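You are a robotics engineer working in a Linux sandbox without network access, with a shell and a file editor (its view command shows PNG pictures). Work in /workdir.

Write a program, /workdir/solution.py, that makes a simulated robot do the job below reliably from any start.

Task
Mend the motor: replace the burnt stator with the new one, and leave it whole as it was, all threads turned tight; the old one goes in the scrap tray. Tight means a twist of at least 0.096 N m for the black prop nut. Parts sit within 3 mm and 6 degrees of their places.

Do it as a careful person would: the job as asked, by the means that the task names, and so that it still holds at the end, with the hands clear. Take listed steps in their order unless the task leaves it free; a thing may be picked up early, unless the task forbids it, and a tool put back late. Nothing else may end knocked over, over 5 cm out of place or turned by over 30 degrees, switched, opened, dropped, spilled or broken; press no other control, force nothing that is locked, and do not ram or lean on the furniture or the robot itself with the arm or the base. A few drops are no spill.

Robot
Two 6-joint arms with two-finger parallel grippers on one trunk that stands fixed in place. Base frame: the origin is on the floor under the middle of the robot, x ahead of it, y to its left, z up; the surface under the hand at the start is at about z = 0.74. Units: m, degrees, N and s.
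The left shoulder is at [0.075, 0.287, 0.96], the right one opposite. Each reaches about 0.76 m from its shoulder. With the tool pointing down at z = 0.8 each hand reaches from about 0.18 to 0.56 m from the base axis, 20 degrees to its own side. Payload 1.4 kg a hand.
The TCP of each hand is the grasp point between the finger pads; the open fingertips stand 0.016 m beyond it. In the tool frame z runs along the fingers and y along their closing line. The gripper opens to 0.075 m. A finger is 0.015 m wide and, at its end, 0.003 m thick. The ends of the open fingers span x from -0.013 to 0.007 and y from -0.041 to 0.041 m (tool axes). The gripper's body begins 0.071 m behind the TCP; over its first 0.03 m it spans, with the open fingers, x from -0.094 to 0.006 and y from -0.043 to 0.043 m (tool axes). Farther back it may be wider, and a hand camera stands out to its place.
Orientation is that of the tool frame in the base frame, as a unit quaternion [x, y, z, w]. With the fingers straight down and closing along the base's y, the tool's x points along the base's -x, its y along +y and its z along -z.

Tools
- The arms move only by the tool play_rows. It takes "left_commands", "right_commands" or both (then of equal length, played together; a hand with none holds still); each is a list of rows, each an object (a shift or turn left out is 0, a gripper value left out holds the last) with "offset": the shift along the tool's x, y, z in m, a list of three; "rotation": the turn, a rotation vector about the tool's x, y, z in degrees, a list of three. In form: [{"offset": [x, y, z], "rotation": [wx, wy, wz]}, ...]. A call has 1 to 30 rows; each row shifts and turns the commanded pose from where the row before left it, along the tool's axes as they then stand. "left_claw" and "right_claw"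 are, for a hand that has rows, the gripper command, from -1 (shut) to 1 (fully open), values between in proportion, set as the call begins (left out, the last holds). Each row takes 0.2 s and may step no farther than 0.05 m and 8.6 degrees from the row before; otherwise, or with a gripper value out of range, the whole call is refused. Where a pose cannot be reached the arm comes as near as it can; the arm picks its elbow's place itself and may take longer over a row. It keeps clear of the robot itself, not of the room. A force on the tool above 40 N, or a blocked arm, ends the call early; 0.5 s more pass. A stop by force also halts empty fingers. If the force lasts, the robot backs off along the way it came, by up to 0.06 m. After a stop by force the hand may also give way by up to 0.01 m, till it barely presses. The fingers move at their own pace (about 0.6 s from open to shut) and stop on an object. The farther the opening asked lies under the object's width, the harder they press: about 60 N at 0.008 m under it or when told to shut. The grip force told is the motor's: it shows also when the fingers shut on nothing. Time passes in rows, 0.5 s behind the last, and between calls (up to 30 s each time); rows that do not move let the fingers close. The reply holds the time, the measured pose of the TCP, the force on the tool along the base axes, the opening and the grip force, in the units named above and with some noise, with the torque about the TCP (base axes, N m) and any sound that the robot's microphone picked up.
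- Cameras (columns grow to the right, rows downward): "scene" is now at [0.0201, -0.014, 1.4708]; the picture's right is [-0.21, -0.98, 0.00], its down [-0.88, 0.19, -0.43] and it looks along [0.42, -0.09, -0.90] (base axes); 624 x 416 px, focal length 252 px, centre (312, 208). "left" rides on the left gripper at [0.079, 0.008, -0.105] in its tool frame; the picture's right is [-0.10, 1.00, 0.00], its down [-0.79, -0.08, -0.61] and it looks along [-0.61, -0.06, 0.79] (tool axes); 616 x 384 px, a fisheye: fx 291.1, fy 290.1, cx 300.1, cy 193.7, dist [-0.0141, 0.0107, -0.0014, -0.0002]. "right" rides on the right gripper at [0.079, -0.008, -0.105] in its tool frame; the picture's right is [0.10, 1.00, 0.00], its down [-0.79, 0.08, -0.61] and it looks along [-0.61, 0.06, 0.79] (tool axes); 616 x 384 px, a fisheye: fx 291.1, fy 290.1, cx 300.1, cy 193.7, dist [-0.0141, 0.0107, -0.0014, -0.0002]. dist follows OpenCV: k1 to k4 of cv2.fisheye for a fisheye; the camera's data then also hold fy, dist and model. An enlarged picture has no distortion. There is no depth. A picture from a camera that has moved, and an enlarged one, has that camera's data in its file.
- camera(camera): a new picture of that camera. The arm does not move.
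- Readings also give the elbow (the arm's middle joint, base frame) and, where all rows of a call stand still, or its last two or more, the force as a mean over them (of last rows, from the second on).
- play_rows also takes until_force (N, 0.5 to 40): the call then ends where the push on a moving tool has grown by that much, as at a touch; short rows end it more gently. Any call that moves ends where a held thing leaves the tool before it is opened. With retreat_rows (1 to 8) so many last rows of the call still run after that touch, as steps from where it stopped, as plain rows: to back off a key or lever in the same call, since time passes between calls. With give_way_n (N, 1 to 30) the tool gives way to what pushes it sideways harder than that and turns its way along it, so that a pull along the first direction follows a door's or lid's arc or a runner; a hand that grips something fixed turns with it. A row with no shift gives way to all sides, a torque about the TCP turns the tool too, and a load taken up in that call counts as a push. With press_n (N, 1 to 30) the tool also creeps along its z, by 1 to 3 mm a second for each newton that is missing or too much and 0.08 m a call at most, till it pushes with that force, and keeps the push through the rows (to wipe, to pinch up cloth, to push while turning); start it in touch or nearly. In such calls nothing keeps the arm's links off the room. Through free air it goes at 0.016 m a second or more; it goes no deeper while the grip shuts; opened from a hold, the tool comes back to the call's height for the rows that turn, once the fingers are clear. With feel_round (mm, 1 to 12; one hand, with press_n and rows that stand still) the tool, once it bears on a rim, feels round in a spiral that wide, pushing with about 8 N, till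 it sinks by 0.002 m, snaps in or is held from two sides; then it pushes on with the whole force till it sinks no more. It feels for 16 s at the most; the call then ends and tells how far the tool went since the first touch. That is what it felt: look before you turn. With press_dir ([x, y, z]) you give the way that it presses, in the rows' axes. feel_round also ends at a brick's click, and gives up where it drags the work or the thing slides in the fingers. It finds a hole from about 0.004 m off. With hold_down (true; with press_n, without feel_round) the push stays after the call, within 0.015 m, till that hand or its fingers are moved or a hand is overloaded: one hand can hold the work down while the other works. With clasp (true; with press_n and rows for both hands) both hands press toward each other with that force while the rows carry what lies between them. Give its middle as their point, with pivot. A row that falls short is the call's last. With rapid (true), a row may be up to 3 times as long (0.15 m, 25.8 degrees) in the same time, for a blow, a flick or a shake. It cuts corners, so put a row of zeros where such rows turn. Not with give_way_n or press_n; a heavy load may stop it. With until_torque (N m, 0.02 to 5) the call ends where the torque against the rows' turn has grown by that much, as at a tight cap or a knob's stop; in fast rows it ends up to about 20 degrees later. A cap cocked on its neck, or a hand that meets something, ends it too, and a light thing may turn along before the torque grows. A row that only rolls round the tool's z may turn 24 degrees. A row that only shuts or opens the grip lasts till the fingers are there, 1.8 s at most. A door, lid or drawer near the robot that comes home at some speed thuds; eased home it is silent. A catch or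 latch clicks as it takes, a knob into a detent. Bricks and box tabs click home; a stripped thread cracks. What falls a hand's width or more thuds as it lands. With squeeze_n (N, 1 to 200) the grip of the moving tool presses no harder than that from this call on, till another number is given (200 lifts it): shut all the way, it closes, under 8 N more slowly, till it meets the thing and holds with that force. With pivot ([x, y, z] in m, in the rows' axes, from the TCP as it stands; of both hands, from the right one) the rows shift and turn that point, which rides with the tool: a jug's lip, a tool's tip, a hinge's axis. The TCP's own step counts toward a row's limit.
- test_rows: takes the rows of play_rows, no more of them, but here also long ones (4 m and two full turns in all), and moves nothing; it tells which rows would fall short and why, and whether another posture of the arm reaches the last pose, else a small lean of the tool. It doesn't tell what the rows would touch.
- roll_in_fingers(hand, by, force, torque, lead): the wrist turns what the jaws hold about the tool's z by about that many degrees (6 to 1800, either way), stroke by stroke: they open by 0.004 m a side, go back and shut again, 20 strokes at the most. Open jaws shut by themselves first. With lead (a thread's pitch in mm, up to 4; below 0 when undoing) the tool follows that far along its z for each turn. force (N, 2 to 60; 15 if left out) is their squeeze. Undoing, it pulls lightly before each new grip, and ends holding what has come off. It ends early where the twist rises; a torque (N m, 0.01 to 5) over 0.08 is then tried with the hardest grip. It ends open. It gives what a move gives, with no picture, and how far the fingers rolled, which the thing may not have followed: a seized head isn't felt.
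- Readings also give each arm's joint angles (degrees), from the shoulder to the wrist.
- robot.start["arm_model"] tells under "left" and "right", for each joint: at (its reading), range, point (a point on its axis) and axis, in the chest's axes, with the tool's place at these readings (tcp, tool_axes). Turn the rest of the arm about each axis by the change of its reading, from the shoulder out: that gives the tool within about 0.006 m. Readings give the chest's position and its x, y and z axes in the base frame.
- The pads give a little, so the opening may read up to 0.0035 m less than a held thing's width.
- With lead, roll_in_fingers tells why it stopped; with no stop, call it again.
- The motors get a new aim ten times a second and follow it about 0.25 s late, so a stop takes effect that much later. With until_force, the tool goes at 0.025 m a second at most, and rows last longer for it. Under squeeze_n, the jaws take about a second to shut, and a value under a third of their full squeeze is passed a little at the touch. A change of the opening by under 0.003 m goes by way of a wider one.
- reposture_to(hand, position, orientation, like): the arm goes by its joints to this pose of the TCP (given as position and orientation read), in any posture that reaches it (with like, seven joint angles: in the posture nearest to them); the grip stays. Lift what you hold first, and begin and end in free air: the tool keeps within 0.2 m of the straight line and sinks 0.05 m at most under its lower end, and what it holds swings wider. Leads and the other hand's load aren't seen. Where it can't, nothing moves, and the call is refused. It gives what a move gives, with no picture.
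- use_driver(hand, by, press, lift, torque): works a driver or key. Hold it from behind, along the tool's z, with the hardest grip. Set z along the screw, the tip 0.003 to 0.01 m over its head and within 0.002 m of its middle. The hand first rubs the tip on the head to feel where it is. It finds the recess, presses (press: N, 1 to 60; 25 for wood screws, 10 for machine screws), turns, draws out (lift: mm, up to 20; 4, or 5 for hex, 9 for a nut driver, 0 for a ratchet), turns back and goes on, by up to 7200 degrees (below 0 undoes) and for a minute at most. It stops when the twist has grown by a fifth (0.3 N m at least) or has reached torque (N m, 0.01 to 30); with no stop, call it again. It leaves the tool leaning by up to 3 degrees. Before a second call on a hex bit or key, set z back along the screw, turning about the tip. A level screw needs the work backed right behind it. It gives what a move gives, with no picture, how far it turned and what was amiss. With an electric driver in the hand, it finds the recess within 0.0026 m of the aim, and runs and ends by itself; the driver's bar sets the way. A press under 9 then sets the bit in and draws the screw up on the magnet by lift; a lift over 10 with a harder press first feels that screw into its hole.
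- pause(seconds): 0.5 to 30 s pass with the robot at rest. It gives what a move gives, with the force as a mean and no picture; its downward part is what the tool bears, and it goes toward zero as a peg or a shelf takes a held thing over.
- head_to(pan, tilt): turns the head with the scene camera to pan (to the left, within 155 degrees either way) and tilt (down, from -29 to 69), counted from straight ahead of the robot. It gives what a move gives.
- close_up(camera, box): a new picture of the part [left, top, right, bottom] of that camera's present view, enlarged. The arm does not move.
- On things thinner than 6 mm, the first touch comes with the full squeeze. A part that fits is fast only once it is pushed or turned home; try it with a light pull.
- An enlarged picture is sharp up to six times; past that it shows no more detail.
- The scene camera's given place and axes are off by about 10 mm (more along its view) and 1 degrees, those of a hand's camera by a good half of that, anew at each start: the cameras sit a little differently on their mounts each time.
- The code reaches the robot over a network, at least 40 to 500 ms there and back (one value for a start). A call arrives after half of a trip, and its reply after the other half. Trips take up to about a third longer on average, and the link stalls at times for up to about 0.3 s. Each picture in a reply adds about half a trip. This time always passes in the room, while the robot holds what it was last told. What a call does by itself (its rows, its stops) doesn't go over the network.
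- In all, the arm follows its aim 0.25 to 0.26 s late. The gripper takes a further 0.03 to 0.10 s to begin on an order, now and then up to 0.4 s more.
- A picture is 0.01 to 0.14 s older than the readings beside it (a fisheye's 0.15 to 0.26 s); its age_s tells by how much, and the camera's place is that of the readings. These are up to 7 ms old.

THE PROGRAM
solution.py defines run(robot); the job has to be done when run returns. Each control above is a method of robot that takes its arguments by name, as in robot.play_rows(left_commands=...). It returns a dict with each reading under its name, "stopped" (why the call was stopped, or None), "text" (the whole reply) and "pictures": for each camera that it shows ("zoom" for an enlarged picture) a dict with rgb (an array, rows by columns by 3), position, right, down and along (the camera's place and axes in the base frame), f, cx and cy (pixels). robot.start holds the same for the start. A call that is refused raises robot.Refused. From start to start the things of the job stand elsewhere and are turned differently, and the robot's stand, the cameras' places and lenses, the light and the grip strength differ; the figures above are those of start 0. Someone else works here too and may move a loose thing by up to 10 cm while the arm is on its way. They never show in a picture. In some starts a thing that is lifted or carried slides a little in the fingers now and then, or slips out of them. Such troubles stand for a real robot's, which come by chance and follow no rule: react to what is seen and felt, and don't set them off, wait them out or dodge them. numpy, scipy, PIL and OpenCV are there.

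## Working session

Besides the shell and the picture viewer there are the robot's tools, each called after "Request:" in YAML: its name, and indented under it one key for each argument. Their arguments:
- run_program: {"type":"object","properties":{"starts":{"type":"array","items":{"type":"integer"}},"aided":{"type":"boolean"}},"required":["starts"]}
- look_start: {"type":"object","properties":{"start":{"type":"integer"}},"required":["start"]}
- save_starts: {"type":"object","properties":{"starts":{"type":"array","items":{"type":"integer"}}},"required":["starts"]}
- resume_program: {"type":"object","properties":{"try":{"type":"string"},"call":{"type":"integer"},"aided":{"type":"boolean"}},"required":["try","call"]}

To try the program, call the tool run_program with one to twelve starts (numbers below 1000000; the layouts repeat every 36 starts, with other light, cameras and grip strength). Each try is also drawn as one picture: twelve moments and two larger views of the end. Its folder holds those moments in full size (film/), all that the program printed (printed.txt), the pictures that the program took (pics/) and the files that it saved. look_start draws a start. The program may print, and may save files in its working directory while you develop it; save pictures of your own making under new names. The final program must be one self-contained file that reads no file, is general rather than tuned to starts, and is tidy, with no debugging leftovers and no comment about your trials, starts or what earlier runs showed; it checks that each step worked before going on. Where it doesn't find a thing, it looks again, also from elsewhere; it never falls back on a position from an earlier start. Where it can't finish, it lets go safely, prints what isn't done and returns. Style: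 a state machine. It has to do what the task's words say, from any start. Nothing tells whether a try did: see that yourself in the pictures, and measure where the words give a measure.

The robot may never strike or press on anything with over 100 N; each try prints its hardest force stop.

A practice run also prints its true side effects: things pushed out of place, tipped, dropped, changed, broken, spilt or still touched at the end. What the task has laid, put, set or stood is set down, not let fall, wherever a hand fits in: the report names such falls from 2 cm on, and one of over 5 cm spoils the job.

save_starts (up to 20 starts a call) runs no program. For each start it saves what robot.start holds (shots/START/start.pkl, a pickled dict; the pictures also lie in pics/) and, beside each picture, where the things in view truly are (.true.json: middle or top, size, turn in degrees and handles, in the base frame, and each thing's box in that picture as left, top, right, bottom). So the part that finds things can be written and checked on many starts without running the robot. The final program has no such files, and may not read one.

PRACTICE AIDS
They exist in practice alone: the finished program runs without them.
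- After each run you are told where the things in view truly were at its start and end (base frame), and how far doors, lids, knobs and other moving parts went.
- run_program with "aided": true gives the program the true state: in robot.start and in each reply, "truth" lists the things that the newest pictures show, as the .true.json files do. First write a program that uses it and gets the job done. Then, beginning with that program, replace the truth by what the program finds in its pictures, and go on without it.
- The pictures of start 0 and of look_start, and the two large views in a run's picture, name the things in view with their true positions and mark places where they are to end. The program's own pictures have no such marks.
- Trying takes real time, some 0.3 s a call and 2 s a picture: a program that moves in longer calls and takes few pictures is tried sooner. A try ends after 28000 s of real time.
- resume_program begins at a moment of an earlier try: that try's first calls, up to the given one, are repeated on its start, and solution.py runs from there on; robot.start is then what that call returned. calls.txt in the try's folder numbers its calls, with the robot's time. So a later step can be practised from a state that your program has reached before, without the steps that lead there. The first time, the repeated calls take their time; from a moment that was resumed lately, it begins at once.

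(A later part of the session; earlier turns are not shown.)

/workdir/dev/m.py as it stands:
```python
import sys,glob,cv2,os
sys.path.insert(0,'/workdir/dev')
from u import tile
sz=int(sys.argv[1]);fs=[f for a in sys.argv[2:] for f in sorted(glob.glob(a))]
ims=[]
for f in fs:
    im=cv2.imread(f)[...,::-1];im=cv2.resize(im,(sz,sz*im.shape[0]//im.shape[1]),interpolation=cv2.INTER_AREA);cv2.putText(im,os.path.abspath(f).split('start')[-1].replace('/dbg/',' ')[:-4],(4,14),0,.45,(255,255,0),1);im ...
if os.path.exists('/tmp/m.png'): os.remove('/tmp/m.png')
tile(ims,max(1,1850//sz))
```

```bash
cd /workdir/dev; cat src/f_job.py
```

```text
# ---------------------------------------------------------------- the job

# The nut counts as tight from 0.096 N m; it is turned to well over that, as the readings are rough.
NUT_TORQUE = 0.25
NUT_SQUEEZE = 35
MOST_STROKES = round(1.6 * THREAD_LENGTH / THREAD_PITCH * 360 / STROKE)
FEELING_STEPS = 0.0013 * np.array([(0, 0, 0), (0, 0, 0), (1, 0, 0), (-1, 0, 0), (0, 1, 0), (0, -1, 0)])
MOST_TROUBLES = 14


class Job:
    """The state machine. Each state is a method that returns the next one, or None at the end."""

    def __init__(self, robot):
        self.robot, self.bench = robot, Bench()
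        readings = dict(robot.start)
        self.arms = [Arm(robot, readings, side) for side in ("right", "left")]
        self.head = View(robot.start["pictures"]["scene"])
        self.main = self.move = None
        self.tight = False

    def run(self):
        state, troubles = self.survey, 0
        state = getattr(self, getattr(self, "dev_state", "survey"))  #DEV
        while state:
            log("STATE", state.__name__, self.move and self.move.thing.name, "cpu %.0f" % time.process_time())  #DEV
            dev_keep(self, state)  #DEV
            try:
                state = state()
            except (Trouble, self.robot.Refused) as trouble:
                print(f"{state.__name__}: {trouble}")
                log("TROUBLE", trouble)  #DEV
                troubles += 1
                if troubles >= DEV_TROUBLES: return  #DEV
                state = None if state == self.give_up else self.recover if troubles < MOST_TROUBLES else self.give_up

    @property
    def scrapped(self):
        burnt, tray = self.bench.burnt, self.bench.tray
        return burnt.frame is not None and tray.frame is not None and self.bench.in_tray(burnt.frame)

    # ---- looking

    def head_view(self):
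        """An enlarged view of the table from the head, with the arms out of the way."""
        for arm in self.arms:
            arm.withdraw()
        corners = self.head.pixels(carried(inverse(self.head.camera), box((180, 800), (-400, 350), (1000 * TABLE,))))
        part = np.clip([corners.min(axis=0), corners.max(axis=0)], 0, self.head.size).astype(int).ravel().tolist()
        view = View(self.robot.close_up(camera="scene", box=part)["pictures"]["zoom"])
        for arm in self.arms:
            view.hide(arm.read, [np.vstack([PALM, *both_fingers(FINGER, OPENING)]), WRIST, *BODY_ROOM], 20)
        return view

    def search(self, view):
        """Look in a view for the loose things whose place isn't known."""
        for thing in self.bench.things:
            if thing.frame is not None:
                view.hide(thing.frame, [piece.body for piece in thing.pieces])
        for thing in self.bench.loose:
            if thing.frame is None:
                thing.frame = find(view, thing)
                if thing.frame is not None:
                    view.hide(thing.frame, [piece.body for piece in thing.pieces])

    def lookout(self, arm, swing=0, lean=None):
        """A tool pose high over the table from which the hand's camera faces the stand, or turns from it."""
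        way = (self.bench.stand.frame - arm.shoulder)[:2, 3]
        short = max(np.linalg.norm(way) - 0.34, 0.11)
        lean = np.degrees(np.arctan2(short + 0.08, 0.27)) - 37 if lean is None else lean
        return pose((*(self.bench.stand.frame[:2, 3] - short * unit(way)), TABLE + 0.2),
                    tool_axes(np.degrees(np.arctan2(way[1], way[0])) + swing, lean))

    def bring_out(self, arm):
        """Make room for an arm, and at its first use learn where its fingers truly are."""
        for other in self.arms:
            if other is not arm:
                other.withdraw()
        if arm.calibrated:
            return
        arm.travel(self.lookout(arm), opening=OPENING)
        arm.green = arm.look(self.bench.stand.frame[:3, 3], 0.2).green
        for swing in (30, -30, None):
            if arm.find_fingers():
                break
            if swing is None:
                raise Trouble(f"the {arm.side} fingers don't show clearly in their camera")
            arm.travel(self.lookout(arm, swing))
        arm.travel(self.lookout(arm))
        self.sight(arm, 0.07)
        arm.calibrated = True

    def sight(self, arm, reach=0.02):
        """Learn where the tool truly is from how the stand shows in its camera."""
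        stand = self.bench.stand
        view = arm.look(carried(stand.frame, 0.05 * UP), 0.085)
        above = self.bench.pieces_above(stand)
        frame, share = locate(view, unmarked(above) + stand.pieces, [stand.frame], reach, FREE)
        first = share  #DEV
        frame, share = locate(view, above + stand.pieces, [frame], 0.001, FREE)
        log("sight q%.2f %.2f" % (first, share), "moved", ((stand.frame @ inverse(frame) @ arm.tool - arm.tool)[:3, 3] * 1000).round(1), "turn %.1f" % angle(frame, stand.frame), "twist %.1f" % angle(pose(axes=arm.twist), np.eye(4))); show(view, "sight")  #DEV
        if share < 0.6 or angle(frame, stand.frame) > 12:
            raise Trouble("the stand doesn't show where it was")
        arm.learn(stand.frame @ inverse(frame) @ arm.tool)
        view.camera = arm.camera
        return view

    def inspect(self, view, thing, guesses):
        """The frame of a part on the shaft as a view shows it, or None."""
        view.hide(thing.frame, [piece.body for piece in self.bench.pieces_above(thing)], 2)
        frame = recognise(view, thing, guesses, 0.003, ON_SHAFT)
        return None if frame is None else pose((*self.bench.stand.frame[:2, 3], frame[2, 3]), rot("z", heading(frame)))

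    def see(self, arm, thing, slack=FREE):
        """Bring a thing's frame up to date with the hand's camera."""
        guesses = thing.turns(thing.frame) if thing.is_round else [thing.frame]
        if thing in self.bench.stack:
            frame = self.inspect(self.sight(arm), thing, guesses)
            thing.frame = thing.frame if frame is None else frame
        else:
            view = arm.look(thing.middle(thing.frame), min(thing.size[0] * 0.7, 0.06) + 0.022)
            frame = recognise(view, thing, guesses, 1.5 * slack[0], slack)
            thing.frame = None if frame is None else levelled(frame)
        if frame is None:
            raise Trouble(f"the {thing.name} doesn't show where it was")

    def check_grip(self, arm, just_taken=False):
        """Learn how the held thing sits in the fingers; True if it has slid since the last look."""
        thing = arm.held
        view = arm.look(thing.middle(arm.load), 0.04, with_load=True)
        frame = recognise(view, thing, [arm.load], 0.005, STANDING)
        slid = frame is None or not just_taken and distance(frame, arm.load) > 0.0006
        if slid:
            log("SLID"); dump("slid", (view.picture, view.camera, view.hidden, view.green, arm.load, arm.tool))  #DEV
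            frame = recognise(view, thing, [arm.load], 0.008, SLID)
        if frame is None:
            raise Trouble(f"the {thing.name} doesn't sit in the fingers as it was taken")
        arm.hold = inverse(frame) @ arm.tool
        log("hold", ((arm.hold @ PAD)[:3, 3] * 1000).round(1), Rotation.from_matrix(arm.hold[:3, :3] @ DOWN).as_euler("ZYX", True).round(1))  #DEV
        return slid

    def check_bare(self, arm, goal):
        """Make sure that nothing lies where the held thing is to go."""
        view = arm.look(goal[:3, 3], arm.held.size[0] / 2 + 0.02)
        pixels = view.pixels(carried(inverse(view.camera) @ goal, arm.held.points * (1, 1, 0)))
        pixels = pixels[view.shows(pixels) & (sample(view.hidden, pixels) == 0)]
        log("bare", len(pixels), (sample(view.map("mat"), pixels) < 0.5).sum())  #DEV
        if (sample(view.map("mat"), pixels) < 0.5).sum() > 0.15 * len(pixels):
            self.bench.mat[np.linalg.norm((FIELD - goal[:3, 3])[..., :2], axis=2) < 0.03] = 0
            raise Trouble(f"the place meant for the {arm.held.name} isn't bare")

    # ---- steps that several states share

    def begin(self, move, thing):
        if move.cost == np.inf:
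            raise Trouble(f"no way was found to move the {thing.name}")
        self.move = move
        log("MOVE", thing.name, move.arm.side, "cost %.2f" % move.cost, "lean %.0f" % -Rotation.from_matrix(move.hold[:3, :3] @ DOWN).as_euler("ZYX", True)[1], "yaws", [round(heading(turned(f @ move.hold, 180))) for f in (thing.frame, move.goal) if f is not None], "goal", move.goal[:3, 3], round(heading(move.goal)))  #DEV
        self.bring_out(move.arm)

    def reach_for(self):
        """Bring the open fingers round the thing of the present move, looking again on the way down."""
        _, arm, thing, hold, _ = self.move
        arm.travel(raised(thing.frame @ hold, thing.size[2] + 0.02), opening=thing.width + PLAY)
        self.see(arm, thing)
        arm.settle(raised(thing.frame @ hold, thing.size[2] + 0.003), 0.003)
        if thing in self.bench.stack:
            arm.settle(raised(thing.frame @ hold, 0.002), 0.003)
        elif arm.probe(-thing.size[2] - 0.014, 3, 0.002, thing.size[2]):
            log("floor %.1f" % (1000 * (arm.tips - thing.frame[2, 3])))  #DEV
            if arm.tips > thing.frame[2, 3] + 0.007:
                raise Trouble(f"the fingers met something on their way down beside the {thing.name}")
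            thing.frame = raised(thing.frame, arm.tips - thing.frame[2, 3])
        else:
            raise Trouble(f"the table wasn't felt beside the {thing.name}")
        self.see(arm, thing, STANDING)
        arm.settle(thing.frame @ hold)

    def strokes(self, way, **options):
        """Turn the nut stroke by stroke: off the thread if way is 1, onto it if way is -1.

        After each stroke, with the fingers still shut, yields whether the twist stopped it.
        """
        _, arm, nut, hold, _ = self.move
        lead = way * THREAD_PITCH * STROKE / 360

        def end(side):
            return turned(nut.frame, side * way * STROKE / 2) @ hold

        self.reach_for()
        arm.drive([arm.as_read(end(1))])
        for count in range(MOST_STROKES):
            if count % 6 == 0:
                self.see(arm, nut)
                finish = arm.as_read(end(1))
            arm.drive([arm.as_read(end(-1))], rest=2)
            if count % 6 == 0:
                self.see(arm, nut)
            arm.settle(end(-1), 0.0015)
            arm.shut_on(nut, NUT_SQUEEZE)
            nut.frame, finish = raised(nut.frame, lead), raised(finish, lead)
            yield arm.drive([finish], rest=2, **options)
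            arm.open_round(nut)

    def lift_off(self, arm, thing):
        """Pull lightly at the gripped top part of the motor, and lift it off if it comes; True if it did."""
        hold = inverse(thing.frame) @ arm.tool
        if arm.probe(0.003, 4.5, 0.0012):
            return False
        self.bench.unstack()
        thing.frame = arm.tool @ inverse(hold)
        arm.take(thing)
        arm.rise(TABLE + SHAFT_TOP + 0.012 - arm.load[2, 3], step=0.006, opening=0, squeeze_n=200)
        self.check_grip(arm, just_taken=True)
        return True

    def standoff(self, thing):
        """How far a part on the shaft stands above its seat."""
        return thing.frame[2, 3] - TABLE - thing.seat

    # ---- states

    def survey(self):
        """Find the stand, the loose things and the free part of the mat from the head."""
        bench = self.bench
        view = self.head_view()
        if self.main is None:
            for pan in (20, -35, None):
                bench.stand.frame = find(view, bench.stand, 0.4)
                if bench.stand.frame is not None:
                    break
                if pan is None:
                    raise Trouble("the motor stand wasn't found")
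                self.robot.head_to(pan=pan, tilt=60)
                self.head = View(self.robot.camera(camera="scene")["pictures"]["scene"])
                view = self.head_view()
            for part in bench.stack:
                part.frame = bench.seat(part)
            self.main = min(self.arms, key=lambda arm: distance(arm.shoulder, bench.stand.frame))
        self.search(view)
        bench.chart(view)
        self.bring_out(self.main)
        return self.choose

    def look_around(self):
        """Look with the hands' cameras for what the head doesn't see."""
        for arm in sorted(self.arms, key=lambda arm: arm is not self.main):
            self.bring_out(arm)
            for swing, lean in ((0, -15), (50, 5), (0, 15), (-50, 5)):
                arm.travel(self.lookout(arm, swing, lean), opening=0)
                self.search(arm.look(carried(arm.camera, UP), 1))
                if not self.bench.missing:
                    return self.choose
        raise Trouble(f"the {self.bench.missing[0].name} wasn't found")

    def choose(self):
        """Plan the next move from how the things now stand."""
        bench, main = self.bench, self.main
        if bench.missing:
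            return self.look_around
        top = bench.stack[-1] if bench.stack else None
        if top is bench.nut and not self.tight:
            self.begin(bench.plan_strokes(main), top)
            return self.loosen if bench.burnt in bench.stack else self.tighten
        if bench.burnt in bench.stack and top is not bench.burnt:
            thing, move = top, bench.plan_aside(main, top)
        elif not self.scrapped:
            thing = bench.burnt
            move = bench.plan(thing, bench.tray_places(), [main] if thing is top else self.arms, self.arms)
        elif bench.stack != bench.mended:
            thing = bench.mended[len(bench.stack)]
            move = bench.plan(thing, bench.seats(thing), self.arms, [main])
        else:
            return self.check
        known = move.arm and move.arm.calibrated
        self.begin(move, thing)
        return self.pick_up if known else self.choose

    def pick_up(self):
        """Take a thing off the shaft or off the table."""
        _, arm, thing, _, goal = self.move
        self.reach_for()
        arm.shut_on(thing)
        if thing not in self.bench.stack:
            arm.take(thing)
            arm.rise(0.025, step=0.01)
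            self.check_grip(arm, just_taken=True)
        elif not self.lift_off(arm, thing):
            arm.open_round(thing)
            raise Trouble(f"the {thing.name} doesn't come off")
        return self.put_on if self.bench.on_shaft(goal) else self.lay_down

    def lay_down(self):
        """Set the held thing down on the mat or in the tray."""
        _, arm, thing, _, goal = self.move
        tray = self.bench.tray
        arm.travel(raised(goal, 0.07) @ arm.hold)
        if tray.frame is not None and self.bench.in_tray(goal):
            within = inverse(tray.frame) @ goal
            self.see(arm, tray)
            goal = tray.frame @ within
        else:
            self.check_bare(arm, goal)
        arm.drive([arm.as_read(raised(goal, 0.025) @ arm.hold)], step=0.015)
        if self.check_grip(arm):
            arm.drive([arm.as_read(raised(goal, 0.025) @ arm.hold)])
        if not arm.probe(-0.04, 3, 0.002, 0.019):
            raise Trouble(f"nothing was felt under the {thing.name}")
        log("floor %.1f" % (1000 * (arm.load - goal)[2, 3]))  #DEV
        thing.frame = levelled(arm.load)
        arm.open_round(thing)
        arm.rise(thing.size[2] + 0.015, step=0.01)
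        self.see(arm, thing, STANDING)
        return self.choose

    def put_on(self):
        """Thread the held part onto the shaft and seat it."""
        _, arm, thing, _, seat = self.move
        arm.travel(raised(seat, SHAFT_TOP + 0.012 - thing.seat) @ arm.hold)
        for gate in thing.gates:
            for step in FEELING_STEPS:
                entry = pose(step) @ raised(seat, gate - thing.seat)
                self.sight(arm)
                arm.settle(raised(entry, 0.007) @ arm.hold, 0.002)
                self.check_grip(arm)
                self.sight(arm)
                arm.settle(raised(entry, 0.002) @ arm.hold, 0.0006)
                dev_truth()  #DEV
                if not arm.probe(-0.0055, 3, 0.0012, over=entry @ arm.hold):
                    break
                log("MISS")  #DEV
                arm.rise(0.009, step=0.005)
            else:
                raise Trouble(f"the {thing.name} doesn't go onto the shaft")
        rest = raised(seat, THREAD_LENGTH if thing is self.bench.nut else 0)
        way = (arm.load - rest)[2, 3]
        arm.probe(-way - 0.005, 12 if thing is self.bench.spinner else 4, lead=way - 0.002)
        log("seat %.1f" % (1000 * (arm.load - rest)[2, 3]))  #DEV
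        if abs(arm.load[2, 3] - rest[2, 3]) > 0.003:
            raise Trouble(f"the {thing.name} stopped {(arm.load - rest)[2, 3] * 1000:.1f} mm above its seat")
        thing.frame = rest
        self.bench.stack.append(thing)
        arm.open_round(thing)
        arm.rise(thing.size[2] + 0.015, step=0.01)
        self.see(arm, thing)
        return self.choose

    def loosen(self):
        """Turn the nut off its thread, and keep hold of it once a light pull lifts it."""
        _, arm, nut, _, _ = self.move
        for _ in self.strokes(1):
            if self.standoff(nut) > THREAD_LENGTH - 0.0003 and self.lift_off(arm, nut):
                self.begin(self.bench.plan_aside(arm, nut), nut)
                return self.lay_down
        raise Trouble("the nut doesn't come off its thread")

    def tighten(self):
        """Turn the nut down till it resists with the wanted twist on its seat."""
        _, arm, nut, _, _ = self.move
        for resisted in self.strokes(-1, until_torque=NUT_TORQUE):
            if resisted:
                arm.open_round(nut)
                self.see(arm, nut)
                if self.standoff(nut) < 0.001:
                    self.tight = True
                    return self.choose
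        raise Trouble("the nut doesn't get tight")

    def check(self):
        """Look the finished work over."""
        for arm in self.arms:
            arm.withdraw()
        print("The motor is mended.")

    def recover(self):
        """After a trouble, lay down what is held, or else look at the table anew."""
        for arm in self.arms:
            if arm.held:
                self.begin(self.bench.plan_aside(arm, arm.held), arm.held)
                return self.lay_down
        return self.survey

    def give_up(self):
        print("Not done")


def run(robot):
    robot = Spy(robot)  #DEV
    if robot.start["t"] > 0: return dev_resume(robot)  #DEV
    Job(robot).run()
```

```bash
cd /workdir/dev; cat devlog.py; cd ../runs/023_start13; ls . dbg st; cat log.txt | cut -c1-220
```

```text
import pickle, os, time
np.set_printoptions(precision=4,suppress=True,linewidth=200)
_N=[0,0]
_LOG=open('log.txt','w',buffering=1)
def log(*a): print('[%d]'%_N[0],*a,file=_LOG)
_STD=('t:','left_','right_','chest','head pan',"right joints allow","left joints allow")
def log_call(arm,control,arguments,reply):
    extra=[l for l in reply['text'].split('\n') if not l.startswith(_STD)]
    a={k:(round(v,3) if isinstance(v,float) else v) for k,v in arguments.items() if 'commands' not in k and k!='hand'}
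    n=len(arguments.get(arm.side+'_commands',[]))
    print(' .%d'%_N[0],arm.side[0],n,a or '','t',reply['t'],'p',((arm.tool@PAD)[:3,3]*1000).round(1),'lag',((arm.read-arm.aim)[:3,3]*1000).round(1),np.degrees(turn_vector(arm.read[:3,:3]@arm.aim[:3,:3].T)).round(1),'F',arm.reading('mean force'),'Tz',arm.reading('wrist_torque')[2],'w',round(arm.width*1000,1),arm.reading('gripper_force'),' | '.join(extra),file=_LOG)
_SPY=[]
class Spy:
    def __init__(s,robot): s._r=robot; s.start=robot.start; s.Refused=robot.Refused; s.truth={}; _SPY.append(s); s.note(robot.start)
    def note(s,r):
        for t in r.get('truth') or []:
            if 'centre' in t and 'arm' not in t['name'] and t['centre'][1]>-.45:
                o=s.truth.get(t['name']); s.truth[t['name']]=t
                if o is None or any(o[k]!=t[k] for k in('centre','yaw','tilt')): log('      TRUTH',t['name'],t['centre'][:2],t['foot_top_z'],'yaw',t['yaw'],'tilt',t['tilt'])
    def __getattr__(s,n):
        def f(**k):
            r=getattr(s._r,n)(**k); _N[0]+=1; s.note(r)
            return r
        return f
def dump(tag,x):
    os.makedirs('dbg',exist_ok=True); pickle.dump(x,open('dbg/%03d_%s.pkl'%(_N[0],tag),'wb'))
def show(view,tag):
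    im=view.rgb.astype('u1')
    if hasattr(view,'last'):
        uv,e,met=view.last[:3]
        for q,m in zip(uv,met): cv2.circle(im,tuple(np.round(np.clip(q,-999,1999)*16).astype(int)),12,(0,255,0) if m else (255,0,255),-1,cv2.LINE_AA,4)
    os.makedirs('dbg',exist_ok=True)
    cv2.imwrite('dbg/%03d_%s.jpg'%(_N[0],tag.replace(' ','_')),im[...,::-1])
def dev_truth():
    s=_SPY[0]
    if s.truth: s.camera(camera='scene')
DEV_TROUBLES=1
RESUME=None
import io
class _P(pickle.Pickler):
    def persistent_id(s,o):
        if isinstance(o,Spy): return 'robot'
        if isinstance(o,type) and globals().get(o.__name__) is o and o.__name__ in('Job','Arm','Bench','Thing','View','Piece','Move','Place'): return o.__name__
def dev_keep(job,state):
    job.dev_state=state.__name__; job.arms[0].readings.pop('pictures',None); os.makedirs('st',exist_ok=True)
    with open('st/%04d.pkl'%_N[0],'wb') as f: _P(f).dump(job)
def dev_load(f,robot):
    class U(pickle.Unpickler):
        def persistent_load(s,n): return robot if n=='robot' else globals()[n]
    return U(open(f,'rb')).load()
def dev_resume(robot):
    job=dev_load('/workdir/runs/%s/st/%04d.pkl'%RESUME,robot); _N[0]=RESUME[1]; job.run()
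.:
calls.txt
dbg
film
film.png
log.txt
pics
printed.txt
solution.py
st

dbg:
003_chart.pkl
003_motor_stand.jpg
003_new_stator.jpg
003_scrap_tray.jpg
006_fingers.jpg
008_sight.jpg
010_chart.pkl
013_fingers.jpg
015_sight.jpg
017_chart.pkl
020_fingers.jpg
022_sight.jpg

st:
0000.pkl
0008.pkl
0015.pkl
[0]       TRUTH motor test stand [0.399, -0.198] [0.74, 0.856] yaw -95.0 tilt 0
[0]       TRUTH stator [0.345, 0.002] [0.74, 0.756] yaw -134.0 tilt 0
[0]       TRUTH motor bell [0.399, -0.198] [0.794, 0.816] yaw -95.0 tilt 0
[0]       TRUTH long propeller [0.399, -0.198] [0.816, 0.826] yaw -5.0 tilt 0
[0]       TRUTH orange collar [0.399, -0.198] [0.826, 0.835] yaw -95.0 tilt 0
[0]       TRUTH black prop nut [0.399, -0.198] [0.835, 0.847] yaw -95.0 tilt 0
[0]       TRUTH red spinner [0.399, -0.198] [0.848, 0.868] yaw -95.0 tilt 0
[0]       TRUTH burnt stator [0.399, -0.198] [0.786, 0.802] yaw -95.0 tilt 0
[0]       TRUTH scrap tray [0.479, -0.022] [0.74, 0.764] yaw 94.0 tilt 0
[0]       TRUTH motor leaflet [0.702, -0.248] [0.74, 1.005] yaw -130.0 tilt 0
[0] STATE survey None cpu 0
 .1 r 10  t 2.6 p [ 222.  -399.4 1009.9] lag [ 2.   0.6 -0.1] [-0.2 -0.1 -0.4] F [1.02, -0.77, 0.74] Tz -0.02 w 75.1 0.1 
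 .2 l 10  t 5.2 p [ 202.2  237.7 1010.1] lag [ 2.2 -2.2  0.1] [-0.5 -0.1 -0.4] F [0.54, -0.55, 0.51] Tz -0.05 w 75.1 0.1 
[3] likely motor stand [ 0.4    -0.2125] 85 0.84
[3] recognise motor stand q0.64 c0.76 [ 399.8 -212.4  745. ] d [-0.2  0.1  5. ] yaw 84.7 tilt 0.4
[3] likely scrap tray [ 0.49  -0.035] 5 1.0
[3] recognise scrap tray q1.00 c1.00 [483.6 -34.2 741.9] d [-6.4  0.8  1.9] yaw 3.8 tilt 0.2
[3] likely new stator [ 0.35 -0.01] 0 0.59
[3] recognise new stator q0.91 c0.31 [349.4 -10.2 738.6] d [-0.6 -0.2 -1.4] yaw 0.2 tilt 0.2
 .4 r 14 {'right_claw': 1.0} t 11.5 p [ 291.9 -240.2  930.3] lag [-3.4  0.5  0.3] [0.4 0.5 0.3] F [-1.51, -0.02, -0.67] Tz 0.03 w 75.1 0.2 
[6] fingers right 0.98 [-0.3035 -1.6747 -8.2588]
 .7 r 8  t 14.1 p [ 292.1 -240.2  930.4] lag [-3.2  0.5  0.4] [0.4 0.5 0.3] F [-1.06, -0.38, -0.18] Tz 0.02 w 75.1 0.1 
[8] sight q0.71 0.32 moved [ -7.6 -19.8  -2.7] turn 1.9 twist 0.0
[8] TROUBLE the stand doesn't show where it was
[8] STATE recover None cpu 4
[8] STATE survey None cpu 4
 .9 r 12  t 17.6 p [ 220.8 -399.2 1009.6] lag [ 0.8  0.9 -0.4] [-0.3 -0.1 -0.7] F [-1.17, 0.27, -0.94] Tz -0.02 w 75.1 0.2 
 .11 r 14 {'right_claw': 1.0} t 21.1 p [ 294.4 -239.7  930. ] lag [-0.9  0.9  0. ] [0.3 0.5 0.3] F [-1.24, -0.26, -0.42] Tz 0.01 w 75.1 0.1 
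[13] fingers right 1.0 [ 0.0554  0.0143 -0.0374]
 .14 r 8  t 23.7 p [ 294.6 -239.7  930.1] lag [-0.7  0.9  0.1] [0.3 0.5 0.3] F [-1.23, -0.4, -0.44] Tz 0.0 w 75.1 0.0 
[15] sight q0.73 0.30 moved [ -8.  -18.7  -1.9] turn 2.1 twist 0.0
[15] TROUBLE the stand doesn't show where it was
[15] STATE recover None cpu 4
[15] STATE survey None cpu 4
 .16 r 12  t 27.1 p [ 220.2 -400.  1009.6] lag [ 0.2  0.1 -0.4] [-0.4  0.  -0.6] F [-0.67, 0.18, -0.56] Tz -0.02 w 75.1 0.0 
 .18 r 14 {'right_claw': 1.0} t 30.7 p [ 293.4 -240.5  931.3] lag [-1.9  0.2  1.3] [0.1 0.3 0.6] F [-1.19, -0.11, -0.51] Tz 0.03 w 75.1 0.1 
[20] fingers right 0.99 [ 0.032   0.0187 -0.0316]
 .21 r 8  t 33.4 p [ 293.6 -240.5  931.4] lag [-1.7  0.2  1.4] [0.1 0.3 0.6] F [-1.28, -0.38, -0.24] Tz 0.04 w 75.1 0.1 
[22] sight q0.73 0.33 moved [-11.  -15.6  -1.4] turn 3.0 twist 0.0
[22] TROUBLE the stand doesn't show where it was
```

```bash
cd /workdir/runs; python3 ../dev/m.py 600 023_start13/dbg/008_sight.jpg 023_start13/dbg/022_sight.jpg 020_start13/dbg/008_sight.jpg; head -30 020_start13/log.txt | grep -E "sight|fingers|stand"
```

```text
[0]       TRUTH motor test stand [0.399, -0.198] [0.74, 0.856] yaw -95.0 tilt 0
[3] likely motor stand [ 0.4    -0.2125] 85 0.84
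[3] recognise motor stand q0.64 c0.76 [ 399.7 -212.4  745.1] d [-0.3  0.1  5.1] yaw 84.7 tilt 0.4
[6] fingers right 0.98 [-0.3001 -1.6778 -8.255 ]
[8] sight q1.00 0.81 moved [  5.8 -15.4   1. ] turn 2.7 twist 0.0
[10] sight q1.00 0.95 moved [-1.4 -1.2 -1.2] turn 1.1 twist 2.7
```

View /tmp/m.png

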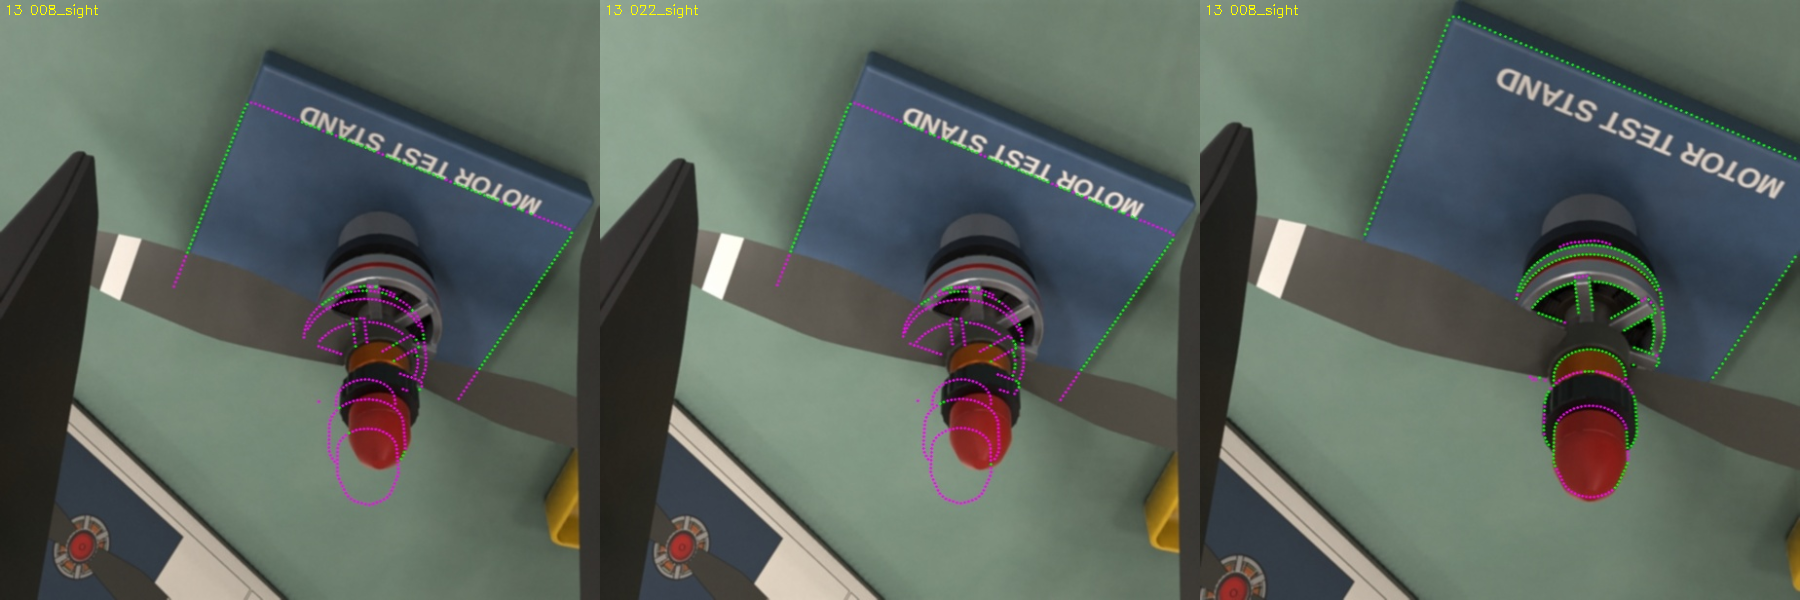

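```bash
cd /workdir/runs/023_start22; grep -v "^ \." log.txt | cut -c1-170 | tail -n +11
```

```text
[3] likely motor stand [ 0.4875 -0.0625] 70 0.84
[3] recognise motor stand q0.64 c0.76 [486.5 -62.6 739.9] d [-1.  -0.1 -0.1] yaw 69.4 tilt 0.1
[3] likely scrap tray [0.63   0.1825] 45 1.0
[3] recognise scrap tray q1.00 c0.99 [629.4 183.  733.7] d [-0.6  0.5 -6.3] yaw 45.9 tilt 0.5
[3] likely new stator [0.39 0.06] 0 0.59
[3] recognise new stator q0.94 c0.32 [390.8  59.  738.3] d [ 0.8 -1.  -1.7] yaw -14.8 tilt 0.3
[4]       TRUTH scrap tray [0.624, 0.161] [0.74, 0.764] yaw -135.0 tilt 0
[6] fingers right 0.96 [-2.965  -1.0482  5.3696]
[8] sight q1.00 0.86 moved [ 4.6 13.   3. ] turn 2.8 twist 0.0
[8] STATE choose None cpu 4
[8] MOVE spinner right cost 0.33 lean 10 yaws [24, 60] goal [ 0.3875 -0.04    0.74  ] 105
[8] STATE pick_up spinner cpu 5
[10] sight q1.00 0.93 moved [-1.3  3.5 -4.1] turn 0.7 twist 2.8
[10] recognise spinner q1.00 c0.99 [486.5 -62.6 848.6] d [ 0.  -0.   0.6] yaw 69.5 tilt 0.0
[13] sight q0.94 0.91 moved [ 0.  -0.1  0.3] turn 0.3 twist 2.4
[13] recognise spinner q1.00 c0.98 [486.5 -62.6 848.8] d [ 0.  -0.   0.2] yaw 70.3 tilt 0.0
[20]       TRUTH red spinner [0.482, -0.08] [0.848, 0.869] yaw -111.0 tilt 0
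[21]       TRUTH red spinner [0.482, -0.08] [0.85, 0.87] yaw -111.0 tilt 0
[23]       TRUTH red spinner [0.484, -0.08] [0.867, 0.887] yaw -111.0 tilt 0
[24]       TRUTH red spinner [0.484, -0.08] [0.868, 0.888] yaw -111.0 tilt 0
[24] recognise spinner q0.92 c0.98 [488.5 -62.  868.7] d [ 0.5  0.2 -0. ] yaw 70.5 tilt 0.2
[24] hold [-0.1  0.2  8.6] [-45.6  -9.8   0.2]
[24] STATE lay_down spinner cpu 5
[25]       TRUTH red spinner [0.382, -0.063] [0.812, 0.833] yaw -78.0 tilt 1
[26] bare 64 0
[27]       TRUTH red spinner [0.383, -0.062] [0.767, 0.788] yaw -78.0 tilt 1
[28] recognise spinner q0.90 c0.99 [387.5 -41.6 767.3] d [-0.   0.1 -0. ] yaw 104.2 tilt 0.4
[28] hold [-0.2  0.2  8.6] [-45.7  -9.8   0.2]
[29]       TRUTH red spinner [0.384, -0.062] [0.749, 0.769] yaw -78.0 tilt 1
[30]       TRUTH red spinner [0.383, -0.062] [0.747, 0.767] yaw -78.0 tilt 1
[31]       TRUTH red spinner [0.383, -0.062] [0.745, 0.765] yaw -78.0 tilt 1
[32]       TRUTH red spinner [0.383, -0.062] [0.743, 0.763] yaw -78.0 tilt 1
[33]       TRUTH red spinner [0.383, -0.062] [0.74, 0.761] yaw -78.0 tilt 1
[35] floor -0.4
[36]       TRUTH red spinner [0.383, -0.062] [0.74, 0.76] yaw -78.0 tilt 0
[38] recognise spinner q1.00 c1.00 [388.9 -39.1 739.6] d [0.6 1.9 0. ] yaw 104.5 tilt 0.1
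[38] STATE choose spinner cpu 5
[38] MOVE prop nut right cost 0.36 lean 10 yaws [24, 24] goal [ 0.4865 -0.0625  0.835 ] 69
[38] STATE loosen prop nut cpu 6
[40] sight q0.98 0.93 moved [ 0.5 -0.7 -0. ] turn 0.1 twist 2.6
[40] recognise prop nut q0.89 c0.97 [486.5 -62.5 835.4] d [0.  0.  0.4] yaw 69.1 tilt 0.0
[43] sight q0.96 0.96 moved [ 0.3 -0.5  0.6] turn 0.2 twist 2.6
[43] recognise prop nut q0.86 c0.98 [486.5 -62.5 835.5] d [0.  0.  0.1] yaw 69.1 tilt 0.0
[46] sight q1.00 0.94 moved [-1.6 -3.5 -1.4] turn 0.8 twist 2.8
[46] recognise prop nut q0.99 c0.99 [486.4 -62.5 835.6] d [-0.  0.  0.] yaw 69.4 tilt 0.0
[48] sight q1.00 0.96 moved [ 2.8  3.9 -0.8] turn 1.6 twist 3.2
[48] recognise prop nut q0.97 c0.98 [486.5 -62.6 835.3] d [ 0.  -0.  -0.2] yaw 69.4 tilt 0.0
[53]       TRUTH black prop nut [0.482, -0.08] [0.836, 0.848] yaw 7.0 tilt 0
[58]       TRUTH black prop nut [0.482, -0.08] [0.836, 0.848] yaw 126.0 tilt 0
[59]       TRUTH black prop nut [0.482, -0.08] [0.836, 0.848] yaw 124.0 tilt 0
[63]       TRUTH black prop nut [0.482, -0.08] [0.836, 0.848] yaw -117.0 tilt 0
[68]       TRUTH black prop nut [0.482, -0.08] [0.837, 0.849] yaw 1.0 tilt 0
[73]       TRUTH black prop nut [0.482, -0.08] [0.837, 0.849] yaw 120.0 tilt 0
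[78]       TRUTH black prop nut [0.482, -0.08] [0.837, 0.849] yaw -121.0 tilt 0
[80] sight q1.00 0.93 moved [-2.9 -3.5  1.1] turn 1.6 twist 2.5
[80] recognise prop nut q0.79 c0.99 [486.4 -62.5 837.4] d [-0.   0.   0.1] yaw 69.0 tilt 0.0
[82] sight q1.00 0.92 moved [ 3.4  3.4 -0.6] turn 1.6 twist 3.2
[82] recognise prop nut q0.74 c0.98 [486.5 -62.5 837.1] d [-0.   0.  -0.3] yaw 69.0 tilt 0.0
[88]       TRUTH black prop nut [0.482, -0.08] [0.838, 0.85] yaw -2.0 tilt 0
[93]       TRUTH black prop nut [0.482, -0.08] [0.838, 0.85] yaw 116.0 tilt 0
[94]       TRUTH black prop nut [0.482, -0.08] [0.838, 0.85] yaw 117.0 tilt 0
[99]       TRUTH black prop nut [0.482, -0.08] [0.838, 0.85] yaw -125.0 tilt 0
[100]       TRUTH black prop nut [0.482, -0.08] [0.838, 0.85] yaw -124.0 tilt 0
[103]       TRUTH black prop nut [0.482, -0.08] [0.838, 0.85] yaw -125.0 tilt 0
[104]       TRUTH black prop nut [0.482, -0.08] [0.839, 0.851] yaw -6.0 tilt 0
[105]       TRUTH black prop nut [0.482, -0.08] [0.839, 0.851] yaw -7.0 tilt 0
[109]       TRUTH black prop nut [0.482, -0.08] [0.839, 0.851] yaw 112.0 tilt 0
[114]       TRUTH black prop nut [0.482, -0.08] [0.839, 0.851] yaw -129.0 tilt 0
[116] sight q1.00 0.93 moved [-3.1 -3.2  1.3] turn 1.3 twist 2.5
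[116] recognise prop nut q0.85 c0.99 [486.4 -62.5 839.3] d [-0.1  0.   0.3] yaw 68.8 tilt 0.0
[118] sight q1.00 0.92 moved [ 2.9  3.4 -1.8] turn 1.4 twist 3.0
[118] recognise prop nut q0.75 c0.98 [486.5 -62.6 839.2] d [ 0.  -0.  -0.2] yaw 68.8 tilt 0.0
[122]       TRUTH black prop nut [0.482, -0.08] [0.84, 0.852] yaw -11.0 tilt 0
[127]       TRUTH black prop nut [0.482, -0.08] [0.84, 0.852] yaw 108.0 tilt 0
[128]       TRUTH black prop nut [0.482, -0.08] [0.84, 0.852] yaw 110.0 tilt 0
[132]       TRUTH black prop nut [0.482, -0.08] [0.84, 0.852] yaw -131.0 tilt 0
[137]       TRUTH black prop nut [0.482, -0.08] [0.841, 0.853] yaw -13.0 tilt 0
[142]       TRUTH black prop nut [0.482, -0.08] [0.841, 0.853] yaw 106.0 tilt 0
[151]       TRUTH black prop nut [0.482, -0.08] [0.841, 0.853] yaw -135.0 tilt 0
[160] sight q1.00 0.93 moved [-3.3 -3.1  1.3] turn 1.5 twist 2.5
[160] recognise prop nut q0.89 c0.99 [486.4 -62.5 841.4] d [-0.1  0.   0.2] yaw 68.6 tilt 0.0
[162] sight q1.00 0.92 moved [ 3.1  3.1 -1.3] turn 1.4 twist 3.1
[162] recognise prop nut q0.78 c0.97 [486.5 -62.6 841.3] d [-0.  -0.1 -0. ] yaw 68.3 tilt 0.0
[166]       TRUTH black prop nut [0.482, -0.081] [0.841, 0.854] yaw -16.0 tilt 0
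[170]       TRUTH black prop nut [0.482, -0.081] [0.845, 0.857] yaw -16.0 tilt 0
[171]       TRUTH black prop nut [0.482, -0.08] [0.865, 0.877] yaw -16.0 tilt 0
[172] recognise prop nut q0.78 c0.98 [489.5 -61.5 865.9] d [ 3.3  1.1 -0.1] yaw 68.3 tilt 0.2
[172] hold [2.1 0.6 9.8] [ 15.  -11.4   0.2]
[172] MOVE prop nut right cost 0.31 lean 11 yaws [15] goal [ 0.3375 -0.055   0.74  ] 0
[172] STATE lay_down prop nut cpu 9
[173]       TRUTH black prop nut [0.333, -0.074] [0.812, 0.825] yaw -84.0 tilt 1
[174]       TRUTH black prop nut [0.333, -0.074] [0.812, 0.825] yaw -84.0 tilt 2
[174] bare 75 0
[175]       TRUTH black prop nut [0.334, -0.074] [0.766, 0.779] yaw -84.0 tilt 1
[176] recognise prop nut q0.86 c0.98 [336.8 -54.  766.2] d [-0.  -0.  -0.1] yaw 0.4 tilt 0.4
[176] hold [2.1 0.7 9.9] [ 15.1 -11.4   0.2]
[177]       TRUTH black prop nut [0.334, -0.074] [0.747, 0.76] yaw -84.0 tilt 2
[178]       TRUTH black prop nut [0.333, -0.074] [0.745, 0.758] yaw -84.0 tilt 1
[179]       TRUTH black prop nut [0.333, -0.074] [0.743, 0.756] yaw -84.0 tilt 1
[180]       TRUTH black prop nut [0.333, -0.074] [0.741, 0.754] yaw -84.0 tilt 1
[181]       TRUTH black prop nut [0.334, -0.074] [0.74, 0.753] yaw -84.0 tilt 1
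[183] floor -0.2
[184]       TRUTH black prop nut [0.334, -0.074] [0.74, 0.752] yaw -84.0 tilt 0
[186] recognise prop nut q0.67 c1.00 [338.3 -53.4 739.8] d [ 1.5  0.8 -0. ] yaw 0.4 tilt 0.0
[186] STATE choose prop nut cpu 9
[186] MOVE collar right cost 0.48 lean 10 yaws [69, 45] goal [ 0.355 -0.     0.74 ] 45
[186] STATE pick_up collar cpu 10
[188] sight q0.95 0.98 moved [-3.6 -0.8  2.1] turn 1.2 twist 2.4
[188] recognise collar q0.98 c0.96 [486.5 -62.6 825.6] d [ 0.  -0.  -0.4] yaw 69.4 tilt 0.0
[191] sight q1.00 0.96 moved [ 0.1 -0.3 -0.1] turn 0.2 twist 2.8
[191] recognise collar q0.96 c0.95 [486.5 -62.5 825.4] d [-0.   0.  -0.2] yaw 69.4 tilt 0.0
[194]       TRUTH orange collar [0.482, -0.08] [0.826, 0.835] yaw -111.0 tilt 0
[195]       TRUTH orange collar [0.482, -0.08] [0.827, 0.836] yaw -111.0 tilt 0
[196]       TRUTH orange collar [0.482, -0.08] [0.827, 0.836] yaw -111.0 tilt 0
[197]       TRUTH orange collar [0.482, -0.08] [0.827, 0.836] yaw -111.0 tilt 0
[199]       TRUTH orange collar [0.482, -0.08] [0.828, 0.837] yaw -111.0 tilt 0
[200]       TRUTH orange collar [0.484, -0.08] [0.866, 0.875] yaw -111.0 tilt 0
[201] recognise collar q1.00 c1.00 [488.3 -61.1 866.6] d [0.6 0.7 0.1] yaw 69.4 tilt 0.2
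[201] hold [-1.1  0.   7.7] [-0.7 -9.7 -0.1]
[201] STATE lay_down collar cpu 11
[202]       TRUTH orange collar [0.35, -0.019] [0.812, 0.821] yaw -135.0 tilt 1
[203] bare 48 0
[204]       TRUTH orange collar [0.35, -0.019] [0.767, 0.777] yaw -135.0 tilt 1
[205] recognise collar q1.00 c0.97 [353.9   0.9 767.1] d [ 0.   0.1 -0.1] yaw 45.6 tilt 0.5
[205] hold [-1.2 -0.   7.7] [-0.8 -9.8 -0.1]
[206]       TRUTH orange collar [0.351, -0.018] [0.749, 0.759] yaw -135.0 tilt 1
[207]       TRUTH orange collar [0.351, -0.018] [0.747, 0.756] yaw -135.0 tilt 1
[208]       TRUTH orange collar [0.351, -0.018] [0.745, 0.754] yaw -135.0 tilt 1
[209]       TRUTH orange collar [0.351, -0.018] [0.743, 0.752] yaw -135.0 tilt 1
[210]       TRUTH orange collar [0.351, -0.019] [0.74, 0.75] yaw -135.0 tilt 1
[212] floor -0.4
[213]       TRUTH orange collar [0.351, -0.019] [0.74, 0.749] yaw -135.0 tilt 0
[215] recognise collar q0.96 c0.96 [355.1   1.7 739.6] d [1.5 0.5 0. ] yaw 45.8 tilt 0.0
[215] STATE choose collar cpu 11
[215] MOVE propeller right cost 0.54 lean 10 yaws [69, -20] goal [ 0.3525 -0.125   0.74  ] -20
[215] STATE pick_up propeller cpu 11
[217] sight q1.00 0.97 moved [ 0.5 -1.  -0.1] turn 0.2 twist 2.8
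[217] recognise propeller q0.63 c0.99 [486.4 -62.6 815. ] d [-0.  -0.1 -1. ] yaw 69.5 tilt 0.0
[220] sight q0.99 0.96 moved [ 0.3 -0.8 -0.1] turn 0.2 twist 3.0
[220] recognise propeller q0.64 c0.99 [486.4 -62.6 815. ] d [-0.  -0.   0.1] yaw 69.5 tilt 0.1
[227]       TRUTH long propeller [0.482, -0.08] [0.817, 0.827] yaw -21.0 tilt 0
[228]       TRUTH long propeller [0.482, -0.08] [0.818, 0.828] yaw -21.0 tilt 0
[229]       TRUTH long propeller [0.483, -0.079] [0.864, 0.875] yaw -21.0 tilt 0
[230] recognise propeller q0.53 c0.98 [487.8 -62.3 865.6] d [-0.4  0.1  0. ] yaw 69.4 tilt 0.1
[230] SLID
[230] recognise propeller q0.65 c0.98 [487.2 -64.  867.2] d [-1.  -1.5  1.7] yaw 69.4 tilt 0.4
[230] hold [1.4 0.1 6.2] [ -0.4 -10.   -0.5]
[230] STATE lay_down propeller cpu 12
[231]       TRUTH long propeller [0.35, -0.14] [0.81, 0.822] yaw -110.0 tilt 1
[232] bare 0 0
[233]       TRUTH long propeller [0.351, -0.14] [0.764, 0.777] yaw -110.0 tilt 1
[234] recognise propeller q0.66 c0.96 [ 351.2 -123.7  766.3] d [-0.  0.  0.] yaw -19.3 tilt 0.6
[234] hold [1.4 0.1 6.2] [ -0.5 -10.1  -0.5]
[235]       TRUTH long propeller [0.351, -0.14] [0.747, 0.758] yaw -110.0 tilt 1
[236]       TRUTH long propeller [0.351, -0.14] [0.744, 0.756] yaw -110.0 tilt 1
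[237]       TRUTH long propeller [0.351, -0.14] [0.742, 0.754] yaw -110.0 tilt 1
[238]       TRUTH long propeller [0.351, -0.14] [0.74, 0.752] yaw -110.0 tilt 1
[239]       TRUTH long propeller [0.35, -0.14] [0.739, 0.751] yaw -110.0 tilt 1
[240] floor 0.5
[241]       TRUTH long propeller [0.35, -0.14] [0.74, 0.75] yaw -110.0 tilt 0
[243] recognise propeller q0.60 c0.96 [ 351.8 -125.3  740.5] d [ 1.5 -0.7  0. ] yaw -19.5 tilt 0.0
[243] STATE choose propeller cpu 13
[243] MOVE bell right cost 0.58 lean 10 yaws [24, 30] goal [ 0.395 -0.205  0.74 ] 75
[243] STATE pick_up bell cpu 13
[245] sight q1.00 0.96 moved [1.7 1.2 0.3] turn 0.6 twist 3.1
[245] recognise bell q0.95 c1.00 [486.5 -62.5 793.8] d [ 0.   0.1 -0.2] yaw 69.3 tilt 0.1
[248] sight q1.00 0.89 moved [-0.6 -0.  -0.2] turn 0.2 twist 2.9
[248] recognise bell q0.86 c0.98 [486.5 -62.5 793.7] d [-0.   0.  -0.1] yaw 69.5 tilt 0.1
[252]       TRUTH motor bell [0.482, -0.08] [0.795, 0.817] yaw -111.0 tilt 0
[254]       TRUTH motor bell [0.482, -0.08] [0.794, 0.816] yaw -111.0 tilt 0
[257]       TRUTH motor bell [0.482, -0.08] [0.795, 0.818] yaw -111.0 tilt 0
[258]       TRUTH motor bell [0.482, -0.08] [0.795, 0.818] yaw -111.0 tilt 0
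[259]       TRUTH motor bell [0.481, -0.081] [0.866, 0.889] yaw -111.0 tilt 1
[260]       TRUTH motor bell [0.481, -0.08] [0.866, 0.889] yaw -111.0 tilt 1
[260] recognise bell q0.78 c0.64 [485.3 -63.2 867.8] d [0.1 0.7 0.3] yaw 69.7 tilt 0.6
[260] hold [ 1.6 -1.6  9.6] [-45.9 -10.6  -0.1]
[260] STATE lay_down bell cpu 14
[261]       TRUTH motor bell [0.388, -0.222] [0.813, 0.835] yaw -107.0 tilt 0
[262] bare 196 0
[263]       TRUTH motor bell [0.388, -0.222] [0.768, 0.79] yaw -107.0 tilt 0
[264] recognise bell q0.78 c0.63 [ 393.4 -206.   766.8] d [-0.1 -0.1  0.2] yaw 74.2 tilt 0.4
[264] hold [ 1.7 -1.7  9.5] [-45.7 -10.7  -0. ]
[265]       TRUTH motor bell [0.389, -0.222] [0.748, 0.77] yaw -107.0 tilt 0
[266]       TRUTH motor bell [0.389, -0.222] [0.746, 0.768] yaw -107.0 tilt 0
[267]       TRUTH motor bell [0.389, -0.222] [0.745, 0.767] yaw -107.0 tilt 0
[268]       TRUTH motor bell [0.389, -0.222] [0.743, 0.765] yaw -107.0 tilt 0
[269]       TRUTH motor bell [0.389, -0.222] [0.74, 0.763] yaw -107.0 tilt 0
[270]       TRUTH motor bell [0.389, -0.222] [0.74, 0.762] yaw -107.0 tilt 0
[271] floor -1.5
[274] recognise bell q0.91 c0.59 [ 395.3 -205.5  739. ] d [0.9 0.2 0.6] yaw 74.2 tilt 0.4
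[274] STATE choose bell cpu 15
[274] MOVE burnt stator right cost 3.77 lean 10 yaws [39, 120] goal [ 0.29   -0.0425  0.74  ] 150
[274] STATE pick_up burnt stator cpu 17
[276] sight q1.00 0.86 moved [-1.2  0.  -0.6] turn 0.2 twist 2.8
[276] recognise burnt stator q0.54 c1.00 [486.5 -62.6 786. ] d [ 0. -0.  0.] yaw 69.6 tilt 0.0
[276] TROUBLE the burnt stator doesn't show where it was
[276] STATE recover burnt stator cpu 18
[276] STATE survey burnt stator cpu 18
[278] STATE choose burnt stator cpu 18
[278] MOVE burnt stator right cost 3.75 lean 10 yaws [39, 30] goal [ 0.285 -0.045  0.74 ] 60
[278] STATE pick_up burnt stator cpu 20
[280] sight q1.00 0.85 moved [ 0.3 -0.3 -0. ] turn 0.2 twist 2.6
[280] recognise burnt stator q0.54 c1.00 [486.5 -62.6 786.1] d [ 0.  -0.   0.1] yaw 69.9 tilt 0.0
[280] TROUBLE the burnt stator doesn't show where it was
[280] STATE recover burnt stator cpu 20
[280] STATE survey burnt stator cpu 20
[282] STATE choose burnt stator cpu 20
[282] MOVE burnt stator right cost 3.76 lean 10 yaws [39, 30] goal [ 0.285 -0.045  0.74 ] 60
[282] STATE pick_up burnt stator cpu 23
[284] sight q1.00 0.86 moved [-0.   0.6  0.2] turn 0.2 twist 2.7
[284] recognise burnt stator q0.55 c0.99 [486.5 -62.5 785.9] d [ 0.   0.  -0.1] yaw 55.4 tilt 0.0
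[287] sight q1.00 0.81 moved [-0.4  1.7 -0. ] turn 0.5 twist 2.7
[287] recognise burnt stator q0.54 c1.00 [486.5 -62.6 786.1] d [ 0.  -0.   0.1] yaw 40.0 tilt 0.0
[287] TROUBLE the burnt stator doesn't show where it was
```

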